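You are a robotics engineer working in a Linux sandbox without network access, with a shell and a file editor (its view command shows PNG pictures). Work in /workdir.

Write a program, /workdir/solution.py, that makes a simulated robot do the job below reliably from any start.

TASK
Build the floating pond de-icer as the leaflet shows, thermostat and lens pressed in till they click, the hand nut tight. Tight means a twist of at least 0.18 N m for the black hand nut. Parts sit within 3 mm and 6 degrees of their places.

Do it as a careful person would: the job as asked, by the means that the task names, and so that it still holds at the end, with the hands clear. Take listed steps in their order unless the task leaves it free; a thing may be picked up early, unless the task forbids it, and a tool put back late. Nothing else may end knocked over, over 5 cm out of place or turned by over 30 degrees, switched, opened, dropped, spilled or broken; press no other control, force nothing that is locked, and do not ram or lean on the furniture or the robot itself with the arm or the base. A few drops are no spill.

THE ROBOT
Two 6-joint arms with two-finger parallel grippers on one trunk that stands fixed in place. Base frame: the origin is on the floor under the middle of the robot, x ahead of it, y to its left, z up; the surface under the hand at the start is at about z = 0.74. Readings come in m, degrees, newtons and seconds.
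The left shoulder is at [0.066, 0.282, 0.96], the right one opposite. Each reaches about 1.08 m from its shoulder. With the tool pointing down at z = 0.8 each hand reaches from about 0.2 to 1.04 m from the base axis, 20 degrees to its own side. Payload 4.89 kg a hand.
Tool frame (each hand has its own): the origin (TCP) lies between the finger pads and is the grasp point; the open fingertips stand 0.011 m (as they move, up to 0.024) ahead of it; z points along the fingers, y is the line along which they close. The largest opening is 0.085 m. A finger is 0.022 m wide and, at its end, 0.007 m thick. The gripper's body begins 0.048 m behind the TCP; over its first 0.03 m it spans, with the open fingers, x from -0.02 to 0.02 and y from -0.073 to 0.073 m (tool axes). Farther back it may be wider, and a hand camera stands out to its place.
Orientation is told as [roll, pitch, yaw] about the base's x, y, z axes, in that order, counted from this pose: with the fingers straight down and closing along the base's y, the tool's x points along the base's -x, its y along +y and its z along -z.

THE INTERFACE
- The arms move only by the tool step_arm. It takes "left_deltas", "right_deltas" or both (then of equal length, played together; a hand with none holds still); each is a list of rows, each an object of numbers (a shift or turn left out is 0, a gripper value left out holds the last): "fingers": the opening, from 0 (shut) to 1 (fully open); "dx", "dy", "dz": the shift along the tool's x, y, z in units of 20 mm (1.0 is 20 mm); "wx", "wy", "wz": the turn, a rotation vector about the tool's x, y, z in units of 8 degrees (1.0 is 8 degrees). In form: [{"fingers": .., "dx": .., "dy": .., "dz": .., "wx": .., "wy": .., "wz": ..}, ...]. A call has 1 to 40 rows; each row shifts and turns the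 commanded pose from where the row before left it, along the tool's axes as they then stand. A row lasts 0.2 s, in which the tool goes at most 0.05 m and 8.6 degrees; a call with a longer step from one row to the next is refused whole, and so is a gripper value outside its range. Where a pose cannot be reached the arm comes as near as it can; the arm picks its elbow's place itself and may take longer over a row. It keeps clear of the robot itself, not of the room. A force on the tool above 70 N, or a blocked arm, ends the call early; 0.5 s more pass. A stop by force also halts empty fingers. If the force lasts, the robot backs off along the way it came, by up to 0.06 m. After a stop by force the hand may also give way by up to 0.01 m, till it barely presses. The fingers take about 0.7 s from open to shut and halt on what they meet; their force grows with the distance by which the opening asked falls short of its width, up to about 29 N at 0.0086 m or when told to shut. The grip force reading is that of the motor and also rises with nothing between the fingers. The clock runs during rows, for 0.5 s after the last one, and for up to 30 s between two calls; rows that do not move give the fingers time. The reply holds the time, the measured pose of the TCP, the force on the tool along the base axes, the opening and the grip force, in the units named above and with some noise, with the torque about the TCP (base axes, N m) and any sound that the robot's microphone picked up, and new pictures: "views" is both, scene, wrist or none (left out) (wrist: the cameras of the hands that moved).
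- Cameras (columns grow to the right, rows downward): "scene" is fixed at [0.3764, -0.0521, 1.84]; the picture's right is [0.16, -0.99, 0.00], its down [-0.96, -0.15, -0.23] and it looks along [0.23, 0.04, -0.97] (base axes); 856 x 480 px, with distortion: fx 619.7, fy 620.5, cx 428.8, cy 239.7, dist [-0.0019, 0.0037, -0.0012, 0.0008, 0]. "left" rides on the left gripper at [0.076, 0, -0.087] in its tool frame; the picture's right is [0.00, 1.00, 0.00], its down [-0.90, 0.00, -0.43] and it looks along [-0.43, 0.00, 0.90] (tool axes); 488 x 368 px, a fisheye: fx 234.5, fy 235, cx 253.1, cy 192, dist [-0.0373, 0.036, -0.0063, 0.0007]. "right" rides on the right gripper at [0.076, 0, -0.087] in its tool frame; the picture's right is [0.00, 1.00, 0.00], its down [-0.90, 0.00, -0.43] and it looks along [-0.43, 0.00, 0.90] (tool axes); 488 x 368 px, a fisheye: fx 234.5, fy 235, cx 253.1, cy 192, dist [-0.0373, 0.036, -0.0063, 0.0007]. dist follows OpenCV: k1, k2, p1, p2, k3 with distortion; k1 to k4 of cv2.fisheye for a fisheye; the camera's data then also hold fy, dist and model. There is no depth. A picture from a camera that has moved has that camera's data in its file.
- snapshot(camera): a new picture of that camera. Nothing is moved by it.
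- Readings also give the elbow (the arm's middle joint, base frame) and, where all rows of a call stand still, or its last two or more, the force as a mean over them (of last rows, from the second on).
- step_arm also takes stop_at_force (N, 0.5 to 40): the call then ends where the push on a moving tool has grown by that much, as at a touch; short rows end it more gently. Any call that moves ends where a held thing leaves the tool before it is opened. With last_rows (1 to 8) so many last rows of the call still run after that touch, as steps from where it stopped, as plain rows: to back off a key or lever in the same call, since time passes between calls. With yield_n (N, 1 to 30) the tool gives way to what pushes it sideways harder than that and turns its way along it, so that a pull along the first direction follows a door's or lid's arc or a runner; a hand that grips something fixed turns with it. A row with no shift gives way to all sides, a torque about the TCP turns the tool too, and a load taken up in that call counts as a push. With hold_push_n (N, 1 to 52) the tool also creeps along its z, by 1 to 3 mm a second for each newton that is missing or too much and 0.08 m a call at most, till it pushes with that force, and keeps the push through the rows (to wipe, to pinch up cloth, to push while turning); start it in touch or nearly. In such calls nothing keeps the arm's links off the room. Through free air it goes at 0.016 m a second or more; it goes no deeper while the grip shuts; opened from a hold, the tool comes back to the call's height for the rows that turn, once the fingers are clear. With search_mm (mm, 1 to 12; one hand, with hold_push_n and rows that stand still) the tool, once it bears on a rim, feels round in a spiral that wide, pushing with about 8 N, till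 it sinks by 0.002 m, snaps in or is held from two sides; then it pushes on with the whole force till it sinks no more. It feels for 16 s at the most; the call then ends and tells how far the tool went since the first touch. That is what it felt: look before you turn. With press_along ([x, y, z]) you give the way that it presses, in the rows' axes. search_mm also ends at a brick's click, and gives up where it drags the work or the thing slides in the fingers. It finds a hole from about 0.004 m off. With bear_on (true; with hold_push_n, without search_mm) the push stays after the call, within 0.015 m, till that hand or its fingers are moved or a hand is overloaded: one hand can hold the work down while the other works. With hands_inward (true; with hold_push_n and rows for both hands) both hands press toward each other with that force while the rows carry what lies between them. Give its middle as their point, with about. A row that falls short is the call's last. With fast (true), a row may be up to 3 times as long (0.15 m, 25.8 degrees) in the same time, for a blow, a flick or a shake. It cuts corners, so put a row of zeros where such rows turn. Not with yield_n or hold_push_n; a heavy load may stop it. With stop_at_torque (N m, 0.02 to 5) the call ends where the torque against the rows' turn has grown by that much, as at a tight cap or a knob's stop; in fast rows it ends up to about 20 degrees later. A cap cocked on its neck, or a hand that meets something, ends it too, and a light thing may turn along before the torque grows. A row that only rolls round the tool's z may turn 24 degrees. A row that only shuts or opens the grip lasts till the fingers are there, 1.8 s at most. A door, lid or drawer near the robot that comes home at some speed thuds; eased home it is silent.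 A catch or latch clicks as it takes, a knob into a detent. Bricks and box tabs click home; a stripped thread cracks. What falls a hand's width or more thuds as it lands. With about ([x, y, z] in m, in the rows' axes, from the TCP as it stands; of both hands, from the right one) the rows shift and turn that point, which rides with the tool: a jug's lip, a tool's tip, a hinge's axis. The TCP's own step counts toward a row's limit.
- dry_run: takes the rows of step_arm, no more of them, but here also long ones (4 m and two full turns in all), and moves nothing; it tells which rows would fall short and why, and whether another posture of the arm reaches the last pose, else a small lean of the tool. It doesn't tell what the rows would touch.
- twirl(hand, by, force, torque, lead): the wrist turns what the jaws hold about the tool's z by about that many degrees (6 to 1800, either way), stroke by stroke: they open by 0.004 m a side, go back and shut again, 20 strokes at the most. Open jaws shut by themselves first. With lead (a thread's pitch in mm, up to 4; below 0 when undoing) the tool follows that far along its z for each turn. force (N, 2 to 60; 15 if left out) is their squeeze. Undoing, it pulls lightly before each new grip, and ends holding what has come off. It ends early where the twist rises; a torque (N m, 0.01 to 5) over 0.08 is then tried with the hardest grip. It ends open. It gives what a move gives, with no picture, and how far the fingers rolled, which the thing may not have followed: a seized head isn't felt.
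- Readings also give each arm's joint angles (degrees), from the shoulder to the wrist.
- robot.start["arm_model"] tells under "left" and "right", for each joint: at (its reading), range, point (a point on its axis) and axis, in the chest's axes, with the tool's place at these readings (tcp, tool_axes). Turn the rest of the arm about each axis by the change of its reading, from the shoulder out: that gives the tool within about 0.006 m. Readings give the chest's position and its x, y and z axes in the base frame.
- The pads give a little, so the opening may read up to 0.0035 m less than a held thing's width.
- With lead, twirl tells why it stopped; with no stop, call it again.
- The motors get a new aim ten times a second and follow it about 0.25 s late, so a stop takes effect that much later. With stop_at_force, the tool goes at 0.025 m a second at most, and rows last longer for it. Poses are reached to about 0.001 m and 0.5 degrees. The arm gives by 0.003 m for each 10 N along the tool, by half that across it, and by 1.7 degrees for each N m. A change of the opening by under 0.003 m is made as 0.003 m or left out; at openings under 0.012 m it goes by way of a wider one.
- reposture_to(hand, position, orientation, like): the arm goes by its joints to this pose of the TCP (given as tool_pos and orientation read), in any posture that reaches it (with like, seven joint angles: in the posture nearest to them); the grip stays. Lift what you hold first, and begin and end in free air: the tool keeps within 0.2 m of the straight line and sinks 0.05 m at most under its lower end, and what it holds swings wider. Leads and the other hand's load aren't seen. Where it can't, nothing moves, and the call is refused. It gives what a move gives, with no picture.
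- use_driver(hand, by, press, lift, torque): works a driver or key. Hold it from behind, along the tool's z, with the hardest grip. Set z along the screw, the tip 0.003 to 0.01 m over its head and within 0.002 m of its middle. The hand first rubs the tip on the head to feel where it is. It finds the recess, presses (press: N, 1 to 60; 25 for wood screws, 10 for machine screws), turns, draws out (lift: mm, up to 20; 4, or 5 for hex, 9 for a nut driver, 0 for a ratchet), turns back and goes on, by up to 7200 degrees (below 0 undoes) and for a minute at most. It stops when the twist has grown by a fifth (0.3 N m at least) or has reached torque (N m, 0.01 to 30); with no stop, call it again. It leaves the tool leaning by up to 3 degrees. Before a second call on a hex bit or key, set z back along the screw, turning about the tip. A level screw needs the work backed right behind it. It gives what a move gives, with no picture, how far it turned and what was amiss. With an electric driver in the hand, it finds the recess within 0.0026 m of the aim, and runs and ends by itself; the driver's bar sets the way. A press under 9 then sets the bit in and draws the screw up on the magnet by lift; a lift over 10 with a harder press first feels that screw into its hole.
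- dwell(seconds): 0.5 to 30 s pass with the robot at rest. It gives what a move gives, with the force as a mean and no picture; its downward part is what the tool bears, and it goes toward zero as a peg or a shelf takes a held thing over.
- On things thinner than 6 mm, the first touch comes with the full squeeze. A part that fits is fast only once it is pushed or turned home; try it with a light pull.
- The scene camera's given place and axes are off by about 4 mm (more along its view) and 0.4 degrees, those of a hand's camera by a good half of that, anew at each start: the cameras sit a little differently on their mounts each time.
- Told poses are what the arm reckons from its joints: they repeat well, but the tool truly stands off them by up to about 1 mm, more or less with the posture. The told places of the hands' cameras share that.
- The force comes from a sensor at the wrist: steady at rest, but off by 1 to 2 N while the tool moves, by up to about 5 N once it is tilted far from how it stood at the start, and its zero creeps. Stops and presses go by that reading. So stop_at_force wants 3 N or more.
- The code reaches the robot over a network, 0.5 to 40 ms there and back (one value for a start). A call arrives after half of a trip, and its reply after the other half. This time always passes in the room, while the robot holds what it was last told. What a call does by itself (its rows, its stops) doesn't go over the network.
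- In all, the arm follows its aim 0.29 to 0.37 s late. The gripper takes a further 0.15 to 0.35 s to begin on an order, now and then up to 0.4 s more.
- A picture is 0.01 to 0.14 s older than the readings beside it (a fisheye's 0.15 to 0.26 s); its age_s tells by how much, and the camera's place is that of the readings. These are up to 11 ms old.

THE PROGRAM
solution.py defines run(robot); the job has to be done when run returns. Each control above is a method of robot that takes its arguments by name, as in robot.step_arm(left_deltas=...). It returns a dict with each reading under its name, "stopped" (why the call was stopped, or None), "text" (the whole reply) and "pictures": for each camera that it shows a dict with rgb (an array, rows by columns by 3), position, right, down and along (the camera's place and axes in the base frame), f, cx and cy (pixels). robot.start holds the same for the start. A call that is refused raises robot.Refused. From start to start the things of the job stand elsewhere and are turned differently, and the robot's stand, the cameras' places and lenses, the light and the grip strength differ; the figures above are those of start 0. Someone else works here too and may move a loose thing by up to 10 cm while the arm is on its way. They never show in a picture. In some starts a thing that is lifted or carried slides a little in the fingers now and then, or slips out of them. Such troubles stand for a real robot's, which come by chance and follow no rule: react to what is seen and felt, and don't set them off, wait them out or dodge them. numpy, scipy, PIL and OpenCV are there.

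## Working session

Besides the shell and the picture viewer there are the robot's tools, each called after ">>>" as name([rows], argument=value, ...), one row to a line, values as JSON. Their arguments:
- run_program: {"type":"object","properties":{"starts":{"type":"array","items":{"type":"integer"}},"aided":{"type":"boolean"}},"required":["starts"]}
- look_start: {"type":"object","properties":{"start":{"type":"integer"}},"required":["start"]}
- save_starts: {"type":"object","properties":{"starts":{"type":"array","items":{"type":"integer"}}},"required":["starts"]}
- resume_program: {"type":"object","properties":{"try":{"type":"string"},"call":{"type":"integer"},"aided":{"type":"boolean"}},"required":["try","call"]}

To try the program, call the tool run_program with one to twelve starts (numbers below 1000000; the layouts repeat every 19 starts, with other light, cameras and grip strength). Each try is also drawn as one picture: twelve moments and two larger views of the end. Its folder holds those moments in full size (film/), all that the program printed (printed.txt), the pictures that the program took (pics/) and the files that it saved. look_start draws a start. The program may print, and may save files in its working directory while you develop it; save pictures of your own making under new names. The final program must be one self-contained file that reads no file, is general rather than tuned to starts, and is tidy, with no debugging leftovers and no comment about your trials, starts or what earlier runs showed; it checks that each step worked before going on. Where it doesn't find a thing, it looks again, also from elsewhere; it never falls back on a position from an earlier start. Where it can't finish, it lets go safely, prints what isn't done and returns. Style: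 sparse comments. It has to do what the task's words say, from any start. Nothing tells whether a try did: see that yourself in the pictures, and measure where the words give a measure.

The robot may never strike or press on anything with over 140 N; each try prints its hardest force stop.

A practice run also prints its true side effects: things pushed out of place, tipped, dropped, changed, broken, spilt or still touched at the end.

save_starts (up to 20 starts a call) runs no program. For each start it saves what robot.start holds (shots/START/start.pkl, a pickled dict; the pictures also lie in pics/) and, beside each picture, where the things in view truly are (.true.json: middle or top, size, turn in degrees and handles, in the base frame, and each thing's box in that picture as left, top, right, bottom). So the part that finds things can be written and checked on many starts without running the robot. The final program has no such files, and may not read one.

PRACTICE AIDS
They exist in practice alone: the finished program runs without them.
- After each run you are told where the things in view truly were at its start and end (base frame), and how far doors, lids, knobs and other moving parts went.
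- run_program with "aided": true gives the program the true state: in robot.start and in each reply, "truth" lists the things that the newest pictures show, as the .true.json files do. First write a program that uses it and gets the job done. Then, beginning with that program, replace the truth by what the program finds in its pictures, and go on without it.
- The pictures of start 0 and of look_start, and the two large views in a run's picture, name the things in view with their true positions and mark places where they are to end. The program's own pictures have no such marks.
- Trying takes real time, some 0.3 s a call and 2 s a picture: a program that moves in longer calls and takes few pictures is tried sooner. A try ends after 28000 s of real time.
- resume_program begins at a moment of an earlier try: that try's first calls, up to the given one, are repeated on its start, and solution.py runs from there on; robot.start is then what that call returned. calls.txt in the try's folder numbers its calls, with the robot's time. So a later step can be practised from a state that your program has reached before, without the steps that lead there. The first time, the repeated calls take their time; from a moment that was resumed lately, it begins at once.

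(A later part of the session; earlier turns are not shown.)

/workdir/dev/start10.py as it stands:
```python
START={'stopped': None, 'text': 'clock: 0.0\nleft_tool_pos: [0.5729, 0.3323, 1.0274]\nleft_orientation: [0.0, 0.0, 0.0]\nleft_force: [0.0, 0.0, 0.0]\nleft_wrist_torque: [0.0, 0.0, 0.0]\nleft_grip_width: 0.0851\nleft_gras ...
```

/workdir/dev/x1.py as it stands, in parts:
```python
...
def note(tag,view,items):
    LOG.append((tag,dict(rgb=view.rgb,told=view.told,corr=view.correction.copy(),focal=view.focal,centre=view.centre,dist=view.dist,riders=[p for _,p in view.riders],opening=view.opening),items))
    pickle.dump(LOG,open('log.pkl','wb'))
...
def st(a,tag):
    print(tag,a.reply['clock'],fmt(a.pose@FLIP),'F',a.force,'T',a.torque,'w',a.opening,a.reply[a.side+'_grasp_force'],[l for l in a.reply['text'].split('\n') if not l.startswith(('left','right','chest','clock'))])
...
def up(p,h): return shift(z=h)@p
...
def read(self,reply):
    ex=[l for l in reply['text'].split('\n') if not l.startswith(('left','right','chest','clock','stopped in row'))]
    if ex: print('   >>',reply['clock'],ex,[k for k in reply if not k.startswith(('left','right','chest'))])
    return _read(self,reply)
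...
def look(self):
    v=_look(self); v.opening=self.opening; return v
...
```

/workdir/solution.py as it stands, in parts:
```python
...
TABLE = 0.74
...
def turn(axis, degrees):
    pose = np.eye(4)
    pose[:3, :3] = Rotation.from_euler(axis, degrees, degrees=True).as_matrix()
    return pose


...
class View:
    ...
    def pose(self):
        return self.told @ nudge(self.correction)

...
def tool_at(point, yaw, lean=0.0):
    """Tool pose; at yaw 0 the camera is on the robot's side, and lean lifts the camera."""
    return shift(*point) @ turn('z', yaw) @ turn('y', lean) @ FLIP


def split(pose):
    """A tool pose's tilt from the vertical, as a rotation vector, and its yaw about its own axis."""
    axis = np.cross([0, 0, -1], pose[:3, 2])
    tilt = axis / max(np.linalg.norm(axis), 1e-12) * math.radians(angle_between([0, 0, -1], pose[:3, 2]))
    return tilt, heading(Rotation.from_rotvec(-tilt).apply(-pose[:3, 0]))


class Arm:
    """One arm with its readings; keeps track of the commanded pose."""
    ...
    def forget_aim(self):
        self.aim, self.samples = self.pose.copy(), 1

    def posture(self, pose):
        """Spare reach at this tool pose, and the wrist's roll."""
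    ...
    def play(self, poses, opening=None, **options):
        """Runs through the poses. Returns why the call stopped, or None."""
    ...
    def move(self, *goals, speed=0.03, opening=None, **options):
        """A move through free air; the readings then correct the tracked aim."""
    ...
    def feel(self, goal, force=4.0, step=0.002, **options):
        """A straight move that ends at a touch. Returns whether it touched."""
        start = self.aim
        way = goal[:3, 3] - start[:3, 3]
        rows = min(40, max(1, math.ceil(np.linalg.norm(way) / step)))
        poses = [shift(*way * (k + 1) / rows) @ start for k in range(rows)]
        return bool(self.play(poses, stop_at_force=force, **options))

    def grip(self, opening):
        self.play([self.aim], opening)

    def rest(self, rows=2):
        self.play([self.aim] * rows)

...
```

View /workdir/start0/pics/000_scene.png

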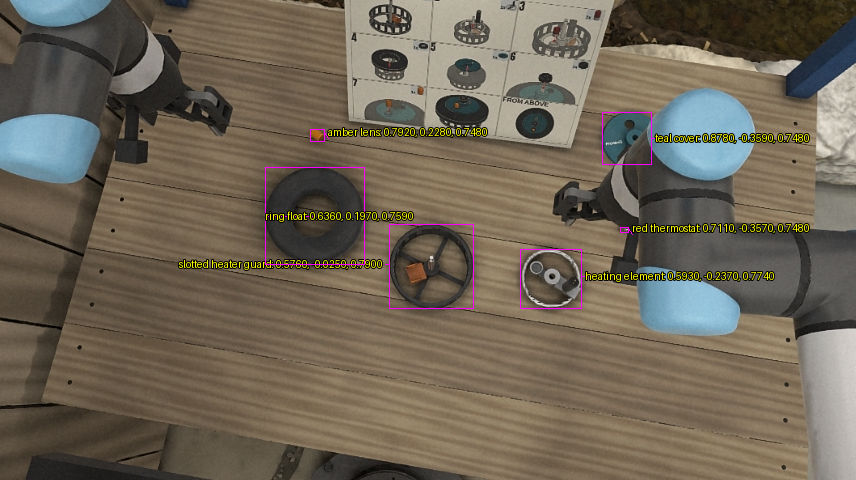

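```bash
cd /workdir; ls pics | head -50; tail -30 runs/008_start10/printed.txt | cut -c1-260; sed -n 190,215p runs/006_start10/calls.txt | cut -c1-200
```

```text
a.png
b.png
g0.png
g12.png
g16.png
g4.png
g8.png
step 413.1 (589.0,6.1,97.5) yaw 143.5 tilt 0.2 F [-1.59 -0.55 17.73] T [-0.48  0.83  0.37] w 0.0317 37.8 []
None
step 415.4 (589.1,6.2,97.5) yaw 140.5 tilt 0.3 F [ 1.22 -0.48 17.12] T [-0.25  0.55  0.33] w 0.0317 38.1 []
None
[('guard', [0.589, 0.006, 0.79], -96.0, 0), ('cover', [0.588, 0.007, 0.817], -106.0, 0), ('d nut', [0.589, 0.006, 0.84], 28.0, 0)]
step 417.8 (589.1,6.0,97.5) yaw 137.4 tilt 0.2 F [-0.06 -1.45 17.55] T [-0.37  0.92  0.37] w 0.0317 37.6 []
None
step 420.1 (589.2,6.2,97.5) yaw 134.6 tilt 0.3 F [-0.89 -0.28 19.58] T [-0.01  0.14  0.38] w 0.0317 38.1 []
None
step 422.5 (589.2,5.9,97.5) yaw 131.4 tilt 0.3 F [ 0.71 -1.08 17.87] T [-0.13  0.34  0.39] w 0.0317 38.2 []
None
step 424.8 (589.1,6.1,97.5) yaw 128.8 tilt 0.2 F [-0.61 -0.06 17.93] T [ 0.19 -0.22  0.37] w 0.0317 37.9 []
None
[('guard', [0.589, 0.006, 0.79], -108.0, 0), ('cover', [0.589, 0.007, 0.817], -118.0, 0), ('d nut', [0.589, 0.006, 0.84], 16.0, 0)]
step 427.2 (589.4,6.2,97.5) yaw 125.6 tilt 0.2 F [ 0.25 -0.52 19.78] T [-0.38  0.94  0.44] w 0.0317 37.7 []
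None
step 429.6 (589.0,6.1,97.5) yaw 122.7 tilt 0.3 F [ 0.33 -1.57 19.71] T [-0.04  0.27  0.39] w 0.0317 38.3 []
None
[('guard', [0.589, 0.006, 0.79], -114.0, 0), ('cover', [0.589, 0.007, 0.817], -124.0, 0), ('d nut', [0.589, 0.006, 0.84], 10.0, 0)]
Traceback (most recent call last):
  File "solution.py", line 672, in run
    R.grip(.05); R.move(up(R.aim,.05)); tr(robot)
                 ~~~~~~^^^^^^^^^^^^^^^
  File "solution.py", line 515, in move
    raise Setback(f'{self.side} arm fell short')
<run_path>.Setback: right arm fell short
190 333.9 s step_arm
191 333.9 s snapshot
192 335.3 s step_arm
193 335.3 s snapshot
194 336.7 s step_arm
195 338.9 s step_arm
196 340.0 s step_arm
197 340.0 s snapshot
```

```bash
cd /workdir; cat > dev/x2.py <<'EOF'
def tr(robot):
    print([(t['name'][-5:],t['centre'],t['yaw'],t['tilt']) for t in robot.snapshot(camera='right')['truth'] if t['name'][-3:] in('ard','nut','ver')])
def run(robot):
    now=robot.start; robot.start=START
    R=Arm(robot,'right'); R.read(now); R.forget_aim()
    c=R.pose[:3,3].copy(); st(R,'begin')
    def roll(deg,step,**k):
        n=math.ceil(abs(deg)/step); a=R.aim
        return R.play([a@turn('z',deg*(i+1)/n) for i in range(n)],**k)
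    R.grip(.044)
    base=.0935
    def regrip():
        y=split(R.aim)[1]
        R.move(tool_at((c[0],c[1],TABLE+base+.0305),y))
        roll(R.posture(R.aim)[1]-150,24); R.rest(); R.grip(0); st(R,'gripped')
    for k in range(12):
        regrip()
        R.move(up(R.aim,-.002)); st(R,'pushed')
        s=roll(300,15,stop_at_torque=.1); R.rest(); st(R,'stroke'); print(s,R.posture(R.pose)); tr(robot)
        base=max(.086,base-.00104)
        R.grip(.044)
        if s: break
    regrip()
    R.feel(up(R.aim,-.01),20,.001); R.rest(); st(R,'pushed')
    for k in range(24):
        s=roll(3,1.5); R.rest(); st(R,'step'); 
        if k%3==2: tr(robot)
        if abs(R.torque[2])>.6: break
    tr(robot)
    R.move(up(R.aim,.004)); R.grip(.05); R.move(up(R.aim,.05)); tr(robot)
EOF
cat src/[a-d]_*.py dev/x1.py dev/start10.py dev/x2.py > solution.py
```

```text
(no output)
```

>>> resume_program(try="006_start10", call=196, aided=true)

```text
start 10: the program ran to its end; ended at 533 s after 140 calls; force stops 0; side effects: none; picture: runs/009_start10/film.png
truly, at the start (base frame, m): slotted heater guard middle [0.593, 0.016, 0.79], turned 91.0 degrees; heating element middle [0.545, -0.173, 0.774], turned -86.0 degrees; ring float middle [0.529, 0.214, 0.759], turned -83.0 degrees; teal cover middle [0.717, -0.246, 0.748], turned -97.0 degrees; red thermostat middle [0.754, -0.016, 0.748], turned -180.0 degrees; black hand nut middle [0.661, -0.367, 0.749], turned -106.0 degrees; amber lens middle [0.811, 0.21, 0.748], turned 137.0 degrees; leaflet middle [0.949, 0.0, 0.873], turned -90.0 degrees
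truly, at the end (base frame, m): slotted heater guard middle [0.587, 0.005, 0.79], turned -160.0 degrees; heating element middle [0.587, 0.005, 0.784], turned -160.0 degrees; ring float middle [0.586, 0.004, 0.79], turned -156.0 degrees; teal cover middle [0.587, 0.005, 0.817], turned -161.0 degrees; black hand nut middle [0.587, 0.005, 0.835], turned 174.0 degrees; amber lens middle [0.811, 0.21, 0.748], turned 137.0 degrees; leaflet middle [0.949, 0.0, 0.873], turned -90.0 degrees
  0.66] T [ 0.12 -0.06  0.05] w 0.0317 37.6 []
step 500.3 (586.9,5.8,116.6) yaw 145.2 tilt 0.4 F [ 0.63 -0.48  0.68] T [0.11 0.08 0.03] w 0.0317 38.1 []
step 502.4 (586.6,5.2,116.4) yaw 142.0 tilt 0.3 F [-0.53  0.74  0.61] T [-0.19 -0.15  0.07] w 0.0317 37.7 []
[('guard', [0.587, 0.005, 0.791], -124.0, 0), ('cover', [0.587, 0.004, 0.817], -125.0, 0), ('d nut', [0.587, 0.005, 0.835], -150.0, 0)]
step 504.6 (586.7,5.3,116.4) yaw 138.8 tilt 0.2 F [ 0.18 -0.11  1.  ] T [-0.17  0.21  0.04] w 0.0317 37.8 []
step 506.7 (586.6,5.3,116.4) yaw 136.0 tilt 0.4 F [ 0.47 -0.22  0.99] T [ 0.19 -0.07  0.05] w 0.0317 37.8 []
step 508.9 (587.1,5.6,116.4) yaw 132.9 tilt 0.3 F [0.1  0.96 0.31] T [ 0.14 -0.01  0.08] w 0.0317 37.8 []
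[('guard', [0.587, 0.005, 0.791], -133.0, 0), ('cover', [0.587, 0.005, 0.817], -134.0, 0), ('d nut', [0.587, 0.005, 0.835], -159.0, 0)]
step 511.1 (587.1,5.5,116.3) yaw 129.8 tilt 0.4 F [-0.02 -0.3   0.95] T [ 0.04 -0.1  -0.01] w 0.0317 37.8 []
step 513.2 (586.7,5.3,116.3) yaw 127.0 tilt 0.3 F [0.2  0.55 0.55] T [ 0.11 -0.01  0.08] w 0.0317 37.7 []
step 515.4 (586.9,5.3,116.3) yaw 123.9 tilt 0.4 F [ 0.2  -0.09  0.46] T [-0.17  0.36  0.04] w 0.0317 37.4 []
[('guard', [0.587, 0.005, 0.791], -142.0, 0), ('cover', [0.587, 0.004, 0.817], -143.0, 0), ('d nut', [0.587, 0.005, 0.835], -168.0, 0)]
step 517.5 (587.0,5.7,116.3) yaw 121.0 tilt 0.3 F [ 0.18 -0.66  0.98] T [ 0.05 -0.17  0.02] w 0.0317 38.2 []
step 519.7 (587.0,5.8,116.3) yaw 117.7 tilt 0.4 F [0.42 0.07 0.98] T [-0.07  0.    0.01] w 0.0317 37.8 []
step 521.9 (586.8,5.4,116.3) yaw 115.1 tilt 0.4 F [ 0.27 -0.38  0.84] T [ 0.16 -0.16  0.03] w 0.0317 38.7 []
[('guard', [0.587, 0.005, 0.791], -151.0, 0), ('cover', [0.587, 0.005, 0.817], -152.0, 0), ('d nut', [0.587, 0.005, 0.835], -177.0, 0)]
step 524.0 (587.0,5.8,116.3) yaw 111.9 tilt 0.4 F [0.41 0.11 0.54] T [-0.23  0.33  0.05] w 0.0317 37.7 []
step 526.2 (586.7,5.2,116.3) yaw 108.8 tilt 0.2 F [0.67 0.32 0.55] T [ 0.07 -0.09  0.04] w 0.0317 37.7 []
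step 528.3 (586.6,5.2,116.3) yaw 105.9 tilt 0.2 F [0.53 0.12 0.91] T [ 0.09 -0.07  0.  ] w 0.0317 38.1 []
[('guard', [0.587, 0.005, 0.791], -160.0, 0), ('cover', [0.587, 0.004, 0.817], -161.0, 0), ('d nut', [0.587, 0.005, 0.835], 174.0, 0)]
[('guard', [0.587, 0.005, 0.791], -160.0, 0), ('cover', [0.587, 0.004, 0.817], -161.0, 0), ('d nut', [0.587, 0.005, 0.835], 174.0, 0)]
[('guard', [0.587, 0.005, 0.79], -160.0, 0), ('cover', [0.587, 0.005, 0.817], -161.0, 0), ('d nut', [0.587, 0.005, 0.835], 174.0, 0)]
```

```bash
cd /workdir; cut -c1-220 runs/009_start10/printed.txt | head -80
```

```text
begin 340.0 (587.2,5.3,123.0) yaw -18.4 tilt 1.0 F [0.78 0.31 0.46] T [-0.04  0.09  0.  ] w 0.0339 37.8 []
gripped 347.4 (587.5,4.9,124.2) yaw 177.3 tilt 0.1 F [ 0.5  -0.13  0.07] T [-0.01  0.03  0.01] w 0.0328 37.2 []
pushed 348.7 (587.5,4.9,124.1) yaw 177.3 tilt 0.1 F [-0.38 -0.74  4.26] T [0.   0.1  0.02] w 0.0328 37.8 []
stroke 355.6 (587.4,5.3,123.2) yaw -122.8 tilt 0.1 F [0.81 0.29 3.19] T [-0.06  0.12  0.05] w 0.0328 38.0 []
None (np.float64(0.23491363833993995), -150.28199975611471)
[('guard', [0.588, 0.005, 0.79], -87.0, 0), ('cover', [0.588, 0.004, 0.817], -88.0, 0), ('d nut', [0.588, 0.005, 0.842], -49.0, 0)]
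gripped 364.7 (587.2,5.2,121.2) yaw 177.6 tilt 0.1 F [ 0.84 -0.22  0.59] T [-0.01  0.13  0.02] w 0.0339 37.9 []
pushed 366.0 (587.2,5.2,121.2) yaw 177.6 tilt 0.1 F [-0.02 -0.72  4.79] T [-0.03  0.16  0.03] w 0.0339 38.0 []
stroke 371.7 (587.2,5.3,120.0) yaw -122.7 tilt 0.1 F [-0.09  0.11  2.95] T [-0.07  0.07  0.03] w 0.0339 38.2 []
None (np.float64(0.2354235684902335), -150.20792286332335)
[('guard', [0.588, 0.005, 0.79], -87.0, 0), ('cover', [0.588, 0.004, 0.817], -88.0, 0), ('d nut', [0.588, 0.005, 0.841], 11.0, 0)]
gripped 380.6 (587.1,5.5,120.3) yaw 177.4 tilt 0.1 F [0.76 0.35 0.42] T [-0.05  0.08  0.02] w 0.0328 37.9 []
pushed 381.9 (587.1,5.5,120.3) yaw 177.4 tilt 0.1 F [-0.07 -0.2   4.45] T [-0.09  0.14  0.02] w 0.0328 37.6 []
stroke 387.7 (587.1,5.1,119.2) yaw -122.6 tilt 0.1 F [ 0.05 -0.03  2.89] T [-0.06  0.05  0.03] w 0.0328 37.9 []
None (np.float64(0.2355124442651011), -150.0333827112184)
[('guard', [0.588, 0.005, 0.79], -87.0, 0), ('cover', [0.588, 0.005, 0.817], -88.0, 0), ('d nut', [0.588, 0.005, 0.84], 71.0, 0)]
gripped 396.1 (587.1,5.4,119.3) yaw 177.5 tilt 0.2 F [ 0.78 -0.35 -0.31] T [0.04 0.11 0.02] w 0.0323 37.6 []
pushed 397.3 (587.1,5.4,119.3) yaw 177.5 tilt 0.2 F [-0.08 -0.94  3.83] T [-0.04  0.16  0.03] w 0.0323 37.6 []
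stroke 403.1 (587.3,5.5,118.4) yaw -122.6 tilt 0.1 F [ 1.39 -0.81  3.02] T [0.   0.13 0.04] w 0.0317 37.8 []
None (np.float64(0.23561136037508346), -150.11920912722982)
[('guard', [0.588, 0.005, 0.79], -87.0, 0), ('cover', [0.588, 0.005, 0.817], -88.0, 0), ('d nut', [0.588, 0.005, 0.839], 125.0, 0)]
gripped 412.1 (587.1,5.4,118.8) yaw 177.6 tilt 0.1 F [0.62 0.06 0.24] T [-0.07  0.09  0.01] w 0.0336 37.7 []
pushed 413.4 (587.1,5.4,118.7) yaw 177.6 tilt 0.1 F [-0.26 -0.51  4.3 ] T [-0.09  0.11  0.02] w 0.0336 37.7 []
stroke 419.6 (587.2,5.6,117.8) yaw -122.7 tilt 0.0 F [0.52 0.15 2.68] T [-0.09  0.11  0.05] w 0.0336 37.3 []
None (np.float64(0.23561716182717773), -150.19929122782773)
[('guard', [0.588, 0.005, 0.79], -87.0, 0), ('cover', [0.588, 0.005, 0.817], -88.0, 0), ('d nut', [0.588, 0.005, 0.838], -175.0, 0)]
gripped 428.0 (587.1,5.7,117.8) yaw 177.6 tilt 0.2 F [1.18 0.13 0.38] T [-0.03  0.14  0.02] w 0.0336 37.9 []
pushed 429.3 (587.1,5.7,117.8) yaw 177.6 tilt 0.2 F [ 0.28 -0.54  4.67] T [0.01 0.17 0.02] w 0.0336 38.5 []
stroke 435.0 (587.3,5.8,116.7) yaw -122.6 tilt 0.2 F [ 0.29 -0.37  2.98] T [0.01 0.12 0.05] w 0.0336 37.8 []
None (np.float64(0.23555284627573636), -150.19170660213953)
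[('guard', [0.588, 0.005, 0.79], -87.0, 0), ('cover', [0.588, 0.005, 0.817], -88.0, 0), ('d nut', [0.588, 0.005, 0.837], -115.0, 0)]
gripped 444.3 (587.0,5.5,116.9) yaw 177.5 tilt 0.0 F [ 1.23 -0.24  0.2 ] T [0.05 0.18 0.  ] w 0.0317 37.9 []
pushed 445.6 (587.0,5.5,116.9) yaw 177.5 tilt 0.0 F [ 0.34 -0.81  4.43] T [-0.02  0.21  0.01] w 0.0317 37.4 []
stroke 452.9 (587.3,5.5,115.7) yaw -122.6 tilt 0.1 F [ 0.44 -0.86  2.74] T [0.03 0.19 0.04] w 0.0317 37.4 []
None (np.float64(0.23567087386460006), -150.10585432853725)
[('guard', [0.588, 0.005, 0.79], -87.0, 0), ('cover', [0.588, 0.005, 0.817], -88.0, 0), ('d nut', [0.588, 0.005, 0.836], -56.0, 0)]
gripped 462.0 (587.1,5.8,115.5) yaw 177.4 tilt 0.2 F [1.03 0.26 0.78] T [-0.07  0.14  0.  ] w 0.0336 37.1 []
pushed 463.3 (587.1,5.8,115.5) yaw 177.4 tilt 0.2 F [ 0.18 -0.35  4.87] T [-0.08  0.19  0.  ] w 0.0336 36.6 []
stroke 466.1 (587.2,6.0,115.3) yaw 126.1 tilt 0.0 F [ 0.36 -0.2   1.41] T [-0.09  0.08  0.04] w 0.0336 37.3 []
stopped in row 5 (right hand): the torque grew by the amount asked; the commanded pose is now the measured one (np.float64(0.23596434066967542), 98.570118199952)
[('guard', [0.588, 0.005, 0.791], -83.0, 0), ('cover', [0.588, 0.005, 0.817], -84.0, 0), ('d nut', [0.588, 0.005, 0.835], -107.0, 0)]
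gripped 472.5 (587.3,5.3,116.7) yaw 177.8 tilt 0.0 F [1.09 0.22 0.67] T [0.13 0.06 0.09] w 0.0328 37.6 []
pushed 476.5 (587.1,5.3,116.5) yaw 178.1 tilt 0.2 F [ 0.83 -0.22  0.77] T [-0.26  0.27  0.08] w 0.0328 38.2 []
step 478.7 (587.0,5.3,116.5) yaw 175.0 tilt 0.2 F [0.38 0.15 0.51] T [0.13 0.04 0.09] w 0.0323 38.1 []
step 480.8 (586.9,5.4,116.5) yaw 172.2 tilt 0.1 F [0.21 0.65 1.  ] T [ 0.06 -0.03  0.1 ] w 0.0323 37.2 []
step 483.0 (586.9,5.4,116.6) yaw 169.2 tilt 0.1 F [0.61 0.61 0.38] T [0.02 0.07 0.12] w 0.0323 38.1 []
[('guard', [0.587, 0.005, 0.79], -94.0, 0), ('cover', [0.587, 0.005, 0.817], -95.0, 0), ('d nut', [0.587, 0.005, 0.835], -119.0, 0)]
step 485.1 (586.9,5.5,116.6) yaw 165.9 tilt 0.1 F [0.14 0.23 0.97] T [-0.39  0.36  0.02] w 0.0317 37.9 []
step 487.3 (586.8,5.5,116.6) yaw 162.9 tilt 0.1 F [ 0.37 -0.47  0.81] T [-0.09  0.4   0.05] w 0.0317 38.0 []
step 489.5 (586.8,5.5,116.6) yaw 159.8 tilt 0.1 F [-0.04 -0.14  0.82] T [-0.17  0.11  0.06] w 0.0317 37.6 []
[('guard', [0.587, 0.005, 0.791], -106.0, 0), ('cover', [0.587, 0.005, 0.817], -107.0, 0), ('d nut', [0.587, 0.005, 0.835], -131.0, 0)]
step 491.6 (587.1,5.5,116.6) yaw 157.1 tilt 0.1 F [0.79 0.13 0.86] T [-0.13  0.43  0.06] w 0.0317 37.7 []
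step 493.8 (587.0,5.5,116.6) yaw 153.8 tilt 0.3 F [0.37 0.09 0.97] T [-0.16  0.46  0.06] w 0.0317 37.5 []
step 495.9 (586.9,5.5,116.6) yaw 151.0 tilt 0.3 F [ 0.27 -0.14  0.74] T [ 0.03 -0.02  0.  ] w 0.0317 37.6 []
[('guard', [0.587, 0.005, 0.791], -115.0, 0), ('cover', [0.587, 0.005, 0.817], -116.0, 0), ('d nut', [0.587, 0.005, 0.835], -141.0, 0)]
step 498.1 (587.0,5.9,116.6) yaw 147.9 tilt 0.3 F [-0.3   1.12  0.66] T [ 0.12 -0.06  0.05] w 0.0317 37.6 []
step 500.3 (586.9,5.8,116.6) yaw 145.2 tilt 0.4 F [ 0.63 -0.48  0.68] T [0.11 0.08 0.03] w 0.0317 38.1 []
step 502.4 (586.6,5.2,116.4) yaw 142.0 tilt 0.3 F [-0.53  0.74  0.61] T [-0.19 -0.15  0.07] w 0.0317 37.7 []
[('guard', [0.587, 0.005, 0.791], -124.0, 0), ('cover', [0.587, 0.004, 0.817], -125.0, 0), ('d nut', [0.587, 0.005, 0.835], -150.0, 0)]
step 504.6 (586.7,5.3,116.4) yaw 138.8 tilt 0.2 F [ 0.18 -0.11  1.  ] T [-0.17  0.21  0.04] w 0.0317 37.8 []
step 506.7 (586.6,5.3,116.4) yaw 136.0 tilt 0.4 F [ 0.47 -0.22  0.99] T [ 0.19 -0.07  0.05] w 0.0317 37.8 []
step 508.9 (587.1,5.6,116.4) yaw 132.9 tilt 0.3 F [0.1  0.96 0.31] T [ 0.14 -0.01  0.08] w 0.0317 37.8 []
[('guard', [0.587, 0.005, 0.791], -133.0, 0), ('cover', [0.587, 0.005, 0.817], -134.0, 0), ('d nut', [0.587, 0.005, 0.835], -159.0, 0)]
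step 511.1 (587.1,5.5,116.3) yaw 129.8 tilt 0.4 F [-0.02 -0.3   0.95] T [ 0.04 -0.1  -0.01] w 0.0317 37.8 []
step 513.2 (586.7,5.3,116.3) yaw 127.0 tilt 0.3 F [0.2  0.55 0.55] T [ 0.11 -0.01  0.08] w 0.0317 37.7 []
step 515.4 (586.9,5.3,116.3) yaw 123.9 tilt 0.4 F [ 0.2  -0.09  0.46] T [-0.17  0.36  0.04] w 0.0317 37.4 []
[('guard', [0.587, 0.005, 0.791], -142.0, 0), ('cover', [0.587, 0.004, 0.817], -143.0, 0), ('d nut', [0.587, 0.005, 0.835], -168.0, 0)]
step 517.5 (587.0,5.7,116.3) yaw 121.0 tilt 0.3 F [ 0.18 -0.66  0.98] T [ 0.05 -0.17  0.02] w 0.0317 38.2 []
step 519.7 (587.0,5.8,116.3) yaw 117.7 tilt 0.4 F [0.42 0.07 0.98] T [-0.07  0.    0.01] w 0.0317 37.8 []
step 521.9 (586.8,5.4,116.3) yaw 115.1 tilt 0.4 F [ 0.27 -0.38  0.84] T [ 0.16 -0.16  0.03] w 0.0317 38.7 []
[('guard', [0.587, 0.005, 0.791], -151.0, 0), ('cover', [0.587, 0.005, 0.817], -152.0, 0), ('d nut', [0.587, 0.005, 0.835], -177.0, 0)]
step 524.0 (587.0,5.8,116.3) yaw 111.9 tilt 0.4 F [0.41 0.11 0.54] T [-0.23  0.33  0.05] w 0.0317 37.7 []
step 526.2 (586.7,5.2,116.3) yaw 108.8 tilt 0.2 F [0.67 0.32 0.55] T [ 0.07 -0.09  0.04] w 0.0317 37.7 []
step 528.3 (586.6,5.2,116.3) yaw 105.9 tilt 0.2 F [0.53 0.12 0.91] T [ 0.09 -0.07  0.  ] w 0.0317 38.1 []
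[('guard', [0.587, 0.005, 0.791], -160.0, 0), ('cover', [0.587, 0.004, 0.817], -161.0, 0), ('d nut', [0.587, 0.005, 0.835], 174.0, 0)]
[('guard', [0.587, 0.005, 0.791], -160.0, 0), ('cover', [0.587, 0.004, 0.817], -161.0, 0), ('d nut', [0.587, 0.005, 0.835], 174.0, 0)]
[('guard', [0.587, 0.005, 0.79], -160.0, 0), ('cover', [0.587, 0.005, 0.817], -161.0, 0), ('d nut', [0.587, 0.005, 0.835], 174.0, 0)]
```

```bash
cd /workdir; grep -n -E " 47[0-9]\.| 46[0-9]\." runs/009_start10/calls.txt; cat > dev/x2.py <<'EOF'
def tr(robot):
    print([(t['name'][-5:],t['centre'],t['yaw'],t['tilt']) for t in robot.snapshot(camera='right')['truth'] if t['name'][-3:] in('ard','nut','ver')])
def run(robot):
    now=robot.start; robot.start=START
    R=Arm(robot,'right'); R.read(now); R.forget_aim()
    st(R,'begin'); print(R.reply['text'])
    def roll(deg,step,**k):
        n=math.ceil(abs(deg)/step); a=R.aim
        return R.play([a@turn('z',deg*(i+1)/n) for i in range(n)],**k)
    for k in range(5):
        R.play([up(R.aim,-.001),up(R.aim,-.002),up(R.aim,-.002),up(R.aim,-.002)]); st(R,'push')
    tr(robot)
    for k in range(21):
        s=roll(3,1.5); R.rest(); st(R,'step'); 
        if k%3==2: tr(robot)
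        if abs(R.torque[2])>.7: break
    print(R.reply['text'])
    for k in range(5):
        R.play([up(R.aim,.002)]*3); st(R,'ease')
    tr(robot)
    R.grip(.05); R.move(up(R.aim,.05)); tr(robot)
EOF
cat src/[a-d]_*.py dev/x1.py dev/start10.py dev/x2.py > solution.py
```

```text
263:263 460.0 s step_arm
264:264 462.0 s step_arm
265:265 463.3 s step_arm
266:266 465.0 s step_arm
267:267 466.1 s step_arm
268:268 466.1 s snapshot
269:269 467.4 s step_arm
270:270 468.6 s step_arm
271:271 469.9 s step_arm
272:272 471.0 s step_arm
273:273 472.5 s step_arm
274:274 475.4 s step_arm
275:275 476.5 s step_arm
276:276 477.6 s step_arm
277:277 478.7 s step_arm
278:278 479.8 s step_arm
```

>>> resume_program(try="009_start10", call=273, aided=true)

```text
start 10: the program ran to its end; ended at 536 s after 64 calls; force stops 0; side effects: none; picture: runs/010_start10/film.png
truly, at the start (base frame, m): slotted heater guard middle [0.593, 0.016, 0.79], turned 91.0 degrees; heating element middle [0.545, -0.173, 0.774], turned -86.0 degrees; ring float middle [0.529, 0.214, 0.759], turned -83.0 degrees; teal cover middle [0.717, -0.246, 0.748], turned -97.0 degrees; red thermostat middle [0.754, -0.016, 0.748], turned -180.0 degrees; black hand nut middle [0.661, -0.367, 0.749], turned -106.0 degrees; amber lens middle [0.811, 0.21, 0.748], turned 137.0 degrees; leaflet middle [0.949, 0.0, 0.873], turned -90.0 degrees
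truly, at the end (base frame, m): slotted heater guard middle [0.584, 0.009, 0.79], turned -130.0 degrees; heating element middle [0.583, 0.009, 0.784], turned -130.0 degrees; ring float middle [0.583, 0.008, 0.79], turned -126.0 degrees; teal cover middle [0.584, 0.009, 0.817], turned -131.0 degrees; red thermostat middle [0.56, 0.029, 0.769], turned 94.0 degrees; black hand nut middle [0.584, 0.009, 0.835], turned -177.0 degrees; amber lens middle [0.811, 0.21, 0.748], turned 137.0 degrees; leaflet middle [0.949, 0.0, 0.873], turned -90.0 degrees
] T [ 0.11 -0.28  0.21] w 0.0317 37.6 []
step 516.7 (588.3,5.0,111.1) yaw 127.2 tilt 0.3 F [ 0.51  0.36 11.13] T [-0.12 -0.24  0.24] w 0.0317 38.0 []
step 518.9 (587.6,6.1,110.8) yaw 124.4 tilt 0.1 F [ 0.32  0.39 10.35] T [-0.22  0.49  0.32] w 0.0317 38.1 []
[('guard', [0.588, 0.006, 0.79], -120.0, 0), ('cover', [0.588, 0.005, 0.817], -121.0, 0), ('d nut', [0.588, 0.006, 0.835], -167.0, 0)]
step 521.0 (587.7,5.5,110.9) yaw 121.1 tilt 0.3 F [0.76 0.   8.24] T [ 0.04  0.29 -0.03] w 0.0317 37.5 []
step 523.2 (587.9,5.2,110.8) yaw 118.1 tilt 0.3 F [0.46 0.   8.94] T [ 0.05 -0.25  0.2 ] w 0.0317 38.0 []
step 525.3 (587.7,5.4,110.6) yaw 115.3 tilt 0.4 F [0.64 0.44 8.91] T [-0.21  0.24  0.07] w 0.0317 38.0 []
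[('guard', [0.588, 0.005, 0.79], -129.0, 0), ('cover', [0.588, 0.005, 0.817], -130.0, 0), ('d nut', [0.588, 0.005, 0.835], -176.0, 0)]
clock: 525.3
left_tool_pos: [0.4506, 0.3491, 0.9508]
left_orientation: [-0.1, 0.0, -0.2]
left_force: [-0.3, 0.8, -0.4]
left_mean force: [-0.35, 0.72, -0.19]
left_wrist_torque: [-0.13, -0.05, 0.01]
left_grip_width: 0.0621
left_grasp_force: 0.1
left_joint angles: [-9.5, -9.6, 0.0, 128.0, 118.3, 89.9, -9.7]
left_elbow: [-0.0091, 0.401, 1.3791]
right_tool_pos: [0.5877, 0.0054, 0.8506]
right_orientation: [-0.4, 0.0, 115.3]
right_force: [2.8, 1.1, 7.0]
right_mean force: [0.64, 0.44, 8.91]
right_wrist_torque: [-0.21, 0.24, 0.07]
right_grip_width: 0.0317
right_grasp_force: 38.0
right_joint angles: [27.5, 34.1, 0.0, 90.0, 124.5, 90.0, -87.8]
right_elbow: [0.268, -0.3039, 1.3119]
right joints allow a turn about the tool's z of: [260.0, -80.0]
chest position: [-0.0003, -0.0, 0.96]
chest axes: [[1.0, 0.0, 0.0002], [0.0, 1.0, 0.0], [-0.0002, 0.0, 1.0]]
ease 526.6 (587.7,5.5,110.5) yaw 115.2 tilt 0.3 F [-0.1  -0.15  5.38] T [-0.03 -0.1  -0.04] w 0.0317 38.0 []
ease 527.9 (587.4,5.3,110.5) yaw 115.1 tilt 0.3 F [0.32 0.12 1.58] T [-0.24  0.62  0.1 ] w 0.0317 38.0 []
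ease 530.1 (587.5,5.1,112.5) yaw 115.1 tilt 0.3 F [0.83 0.27 0.46] T [-0.03  0.09  0.01] w 0.0317 38.5 []
ease 531.4 (587.3,5.2,114.7) yaw 115.1 tilt 0.3 F [0.68 0.3  0.16] T [-0.05  0.12  0.01] w 0.0317 37.8 []
ease 532.6 (587.7,5.2,116.7) yaw 115.1 tilt 0.3 F [ 0.6   0.07 -0.05] T [0.  0.1 0. ] w 0.0317 37.6 []
[('guard', [0.588, 0.005, 0.797], -130.0, 0), ('cover', [0.588, 0.005, 0.824], -131.0, 0), ('d nut', [0.588, 0.005, 0.842], -176.0, 0)]
[('guard', [0.584, 0.009, 0.79], -130.0, 0), ('cover', [0.584, 0.009, 0.817], -131.0, 0), ('d nut', [0.584, 0.009, 0.835], -177.0, 0)]
```

```bash
cd /workdir; cut -c1-220 runs/010_start10/printed.txt | head -90
```

```text
begin 472.5 (587.3,5.5,116.6) yaw 177.8 tilt 0.0 F [1.09 0.22 0.67] T [0.13 0.06 0.09] w 0.0328 38.1 []
clock: 472.5
left_tool_pos: [0.4508, 0.3491, 0.9507]
left_orientation: [-0.1, 0.0, -0.2]
left_force: [-0.2, 0.7, -0.1]
left_mean force: [-0.36, 0.8, -0.14]
left_wrist_torque: [-0.12, -0.04, 0.01]
left_grip_width: 0.0621
left_grasp_force: 0.1
left_joint angles: [-9.5, -9.6, 0.0, 128.0, 118.3, 89.9, -9.7]
left_elbow: [-0.0091, 0.401, 1.3791]
right_tool_pos: [0.5873, 0.0055, 0.8566]
right_orientation: [0.0, 0.0, 177.8]
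right_force: [1.4, 0.5, 0.2]
right_mean force: [1.09, 0.22, 0.67]
right_wrist_torque: [0.13, 0.06, 0.09]
right_grip_width: 0.0328
right_grasp_force: 38.1
right_joint angles: [27.5, 33.7, 0.0, 89.5, 123.2, 90.0, -150.3]
right_elbow: [0.266, -0.3048, 1.3129]
right joints allow a turn about the tool's z of: [320.0, -20.0]
chest position: [-0.0002, -0.0, 0.96]
chest axes: [[1.0, 0.0, 0.0], [0.0, 1.0, 0.0], [0.0, 0.0, 1.0]]
push 474.0 (587.2,5.5,116.6) yaw 177.9 tilt 0.1 F [ 0.13 -0.63  4.7 ] T [-0.1   0.2   0.12] w 0.0328 37.5 []
push 475.4 (587.2,5.5,116.6) yaw 178.0 tilt 0.1 F [-0.89 -1.34  9.01] T [0.1  0.17 0.17] w 0.0328 37.3 []
push 476.9 (587.2,5.5,116.5) yaw 178.0 tilt 0.1 F [-1.96 -2.06 13.39] T [-0.09  0.26  0.17] w 0.0328 37.9 []
push 478.4 (587.2,5.5,116.5) yaw 177.9 tilt 0.2 F [-3.   -2.78 17.69] T [-0.03  0.24  0.13] w 0.0328 37.7 []
push 479.9 (587.3,5.5,116.1) yaw 178.1 tilt 0.2 F [-3.59 -3.27 21.11] T [-0.05  0.24  0.23] w 0.0323 37.7 []
[('guard', [0.587, 0.005, 0.79], -83.0, 0), ('cover', [0.588, 0.004, 0.817], -84.0, 0), ('d nut', [0.587, 0.005, 0.835], -108.0, 0)]
step 482.1 (587.5,5.2,115.7) yaw 175.2 tilt 0.2 F [-3.28 -3.14 19.71] T [-0.12  0.23  0.2 ] w 0.0323 38.0 []
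step 484.2 (587.6,5.3,115.5) yaw 172.4 tilt 0.3 F [-3.34 -2.66 19.39] T [-0.11  0.19  0.25] w 0.0323 37.7 []
step 486.4 (587.8,5.4,115.3) yaw 169.5 tilt 0.2 F [-2.03 -1.03 19.42] T [-0.04  0.1   0.23] w 0.0323 38.3 []
[('guard', [0.588, 0.005, 0.79], -84.0, 0), ('cover', [0.588, 0.005, 0.817], -85.0, 0), ('d nut', [0.588, 0.005, 0.835], -118.0, 0)]
step 488.5 (588.2,5.6,114.8) yaw 166.6 tilt 0.4 F [-2.27 -1.67 19.18] T [-0.19  0.18  0.26] w 0.0323 38.7 []
step 490.7 (588.2,5.5,114.7) yaw 163.4 tilt 0.4 F [ 0.36 -1.6  18.62] T [-0.08  0.05  0.31] w 0.0323 37.7 []
step 492.8 (588.1,5.5,114.6) yaw 160.4 tilt 0.4 F [ 1.07 -1.6  16.8 ] T [-0.01  0.05  0.35] w 0.0323 37.8 []
[('guard', [0.588, 0.005, 0.79], -84.0, 0), ('cover', [0.588, 0.005, 0.817], -85.0, 0), ('d nut', [0.588, 0.005, 0.835], -127.0, 0)]
step 495.0 (588.1,5.7,114.6) yaw 157.4 tilt 0.2 F [-0.77  0.06 16.95] T [-0.09  0.18  0.36] w 0.0323 38.0 []
step 497.2 (588.5,5.6,114.3) yaw 154.3 tilt 0.4 F [ 1.04 -0.67 16.9 ] T [-0.1   0.06  0.23] w 0.0323 37.1 []
step 499.4 (588.2,6.2,112.9) yaw 151.3 tilt 0.4 F [ 0.14  0.32 14.41] T [-0.02  0.23  0.35] w 0.0323 37.7 []
[('guard', [0.588, 0.006, 0.79], -92.0, 0), ('cover', [0.588, 0.006, 0.817], -93.0, 0), ('d nut', [0.588, 0.006, 0.835], -136.0, 0)]
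step 501.6 (588.5,5.8,112.5) yaw 148.4 tilt 0.2 F [ 3.1  -1.01 13.05] T [0.   0.22 0.31] w 0.0323 37.8 []
step 503.7 (588.0,5.8,112.2) yaw 145.4 tilt 0.4 F [ 1.18 -0.12 12.7 ] T [ 0.01 -0.07  0.36] w 0.032 37.9 []
step 505.9 (588.1,5.7,111.9) yaw 142.4 tilt 0.2 F [ 1.11 -0.84 12.57] T [ 0.04 -0.2   0.31] w 0.032 38.1 []
[('guard', [0.588, 0.005, 0.79], -102.0, 0), ('cover', [0.588, 0.005, 0.817], -103.0, 0), ('d nut', [0.588, 0.005, 0.835], -147.0, 0)]
step 508.1 (587.8,4.9,111.5) yaw 139.5 tilt 0.2 F [ 0.88 -0.77 11.06] T [ 0.3  -0.13  0.28] w 0.032 37.7 []
step 510.2 (587.6,5.3,111.4) yaw 136.6 tilt 0.4 F [ 0.48 -0.23 10.7 ] T [-0.11  0.48  0.25] w 0.0317 37.6 []
step 512.4 (587.6,5.8,111.4) yaw 133.5 tilt 0.2 F [-0.38  0.85 10.82] T [ 0.23 -0.32  0.22] w 0.0317 37.7 []
[('guard', [0.588, 0.006, 0.79], -111.0, 0), ('cover', [0.588, 0.005, 0.817], -112.0, 0), ('d nut', [0.588, 0.006, 0.835], -157.0, 0)]
step 514.5 (587.9,5.6,111.3) yaw 130.2 tilt 0.2 F [ 1.18 -1.88 10.76] T [ 0.11 -0.28  0.21] w 0.0317 37.6 []
step 516.7 (588.3,5.0,111.1) yaw 127.2 tilt 0.3 F [ 0.51  0.36 11.13] T [-0.12 -0.24  0.24] w 0.0317 38.0 []
step 518.9 (587.6,6.1,110.8) yaw 124.4 tilt 0.1 F [ 0.32  0.39 10.35] T [-0.22  0.49  0.32] w 0.0317 38.1 []
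[('guard', [0.588, 0.006, 0.79], -120.0, 0), ('cover', [0.588, 0.005, 0.817], -121.0, 0), ('d nut', [0.588, 0.006, 0.835], -167.0, 0)]
step 521.0 (587.7,5.5,110.9) yaw 121.1 tilt 0.3 F [0.76 0.   8.24] T [ 0.04  0.29 -0.03] w 0.0317 37.5 []
step 523.2 (587.9,5.2,110.8) yaw 118.1 tilt 0.3 F [0.46 0.   8.94] T [ 0.05 -0.25  0.2 ] w 0.0317 38.0 []
step 525.3 (587.7,5.4,110.6) yaw 115.3 tilt 0.4 F [0.64 0.44 8.91] T [-0.21  0.24  0.07] w 0.0317 38.0 []
[('guard', [0.588, 0.005, 0.79], -129.0, 0), ('cover', [0.588, 0.005, 0.817], -130.0, 0), ('d nut', [0.588, 0.005, 0.835], -176.0, 0)]
clock: 525.3
left_tool_pos: [0.4506, 0.3491, 0.9508]
left_orientation: [-0.1, 0.0, -0.2]
left_force: [-0.3, 0.8, -0.4]
left_mean force: [-0.35, 0.72, -0.19]
left_wrist_torque: [-0.13, -0.05, 0.01]
left_grip_width: 0.0621
left_grasp_force: 0.1
left_joint angles: [-9.5, -9.6, 0.0, 128.0, 118.3, 89.9, -9.7]
left_elbow: [-0.0091, 0.401, 1.3791]
right_tool_pos: [0.5877, 0.0054, 0.8506]
right_orientation: [-0.4, 0.0, 115.3]
right_force: [2.8, 1.1, 7.0]
right_mean force: [0.64, 0.44, 8.91]
right_wrist_torque: [-0.21, 0.24, 0.07]
right_grip_width: 0.0317
right_grasp_force: 38.0
right_joint angles: [27.5, 34.1, 0.0, 90.0, 124.5, 90.0, -87.8]
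right_elbow: [0.268, -0.3039, 1.3119]
right joints allow a turn about the tool's z of: [260.0, -80.0]
chest position: [-0.0003, -0.0, 0.96]
chest axes: [[1.0, 0.0, 0.0002], [0.0, 1.0, 0.0], [-0.0002, 0.0, 1.0]]
ease 526.6 (587.7,5.5,110.5) yaw 115.2 tilt 0.3 F [-0.1  -0.15  5.38] T [-0.03 -0.1  -0.04] w 0.0317 38.0 []
ease 527.9 (587.4,5.3,110.5) yaw 115.1 tilt 0.3 F [0.32 0.12 1.58] T [-0.24  0.62  0.1 ] w 0.0317 38.0 []
ease 530.1 (587.5,5.1,112.5) yaw 115.1 tilt 0.3 F [0.83 0.27 0.46] T [-0.03  0.09  0.01] w 0.0317 38.5 []
ease 531.4 (587.3,5.2,114.7) yaw 115.1 tilt 0.3 F [0.68 0.3  0.16] T [-0.05  0.12  0.01] w 0.0317 37.8 []
ease 532.6 (587.7,5.2,116.7) yaw 115.1 tilt 0.3 F [ 0.6   0.07 -0.05] T [0.  0.1 0. ] w 0.0317 37.6 []
[('guard', [0.588, 0.005, 0.797], -130.0, 0), ('cover', [0.588, 0.005, 0.824], -131.0, 0), ('d nut', [0.588, 0.005, 0.842], -176.0, 0)]
[('guard', [0.584, 0.009, 0.79], -130.0, 0), ('cover', [0.584, 0.009, 0.817], -131.0, 0), ('d nut', [0.584, 0.009, 0.835], -177.0, 0)]
```

```bash
cd /workdir; cat > dev/x2.py <<'EOF'
def run(robot):
    L,R=Arm(robot,'left'),Arm(robot,'right')
    for a in (L,R): a.move(tool_at((.50,a.sign*.25,1.06),0,5),speed=.045,opening=.085)
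    for a in (L,R): note('near',a.look(),[])
    for a in (L,R): a.move(tool_at((.76,a.sign*.25,1.08),0,-10),speed=.045)
    for a in (L,R): note('far',a.look(),[])
    for a in (L,R): a.move(tool_at((.62,a.sign*.30,1.06),-a.sign*70,5),speed=.045)
    for a in (L,R): note('side',a.look(),[])
    print([(t['name'],t['centre'],t['yaw']) for t in robot.start['truth']])
EOF
cat src/[a-d]_*.py dev/x1.py dev/x2.py > solution.py
```

```text
(no output)
```

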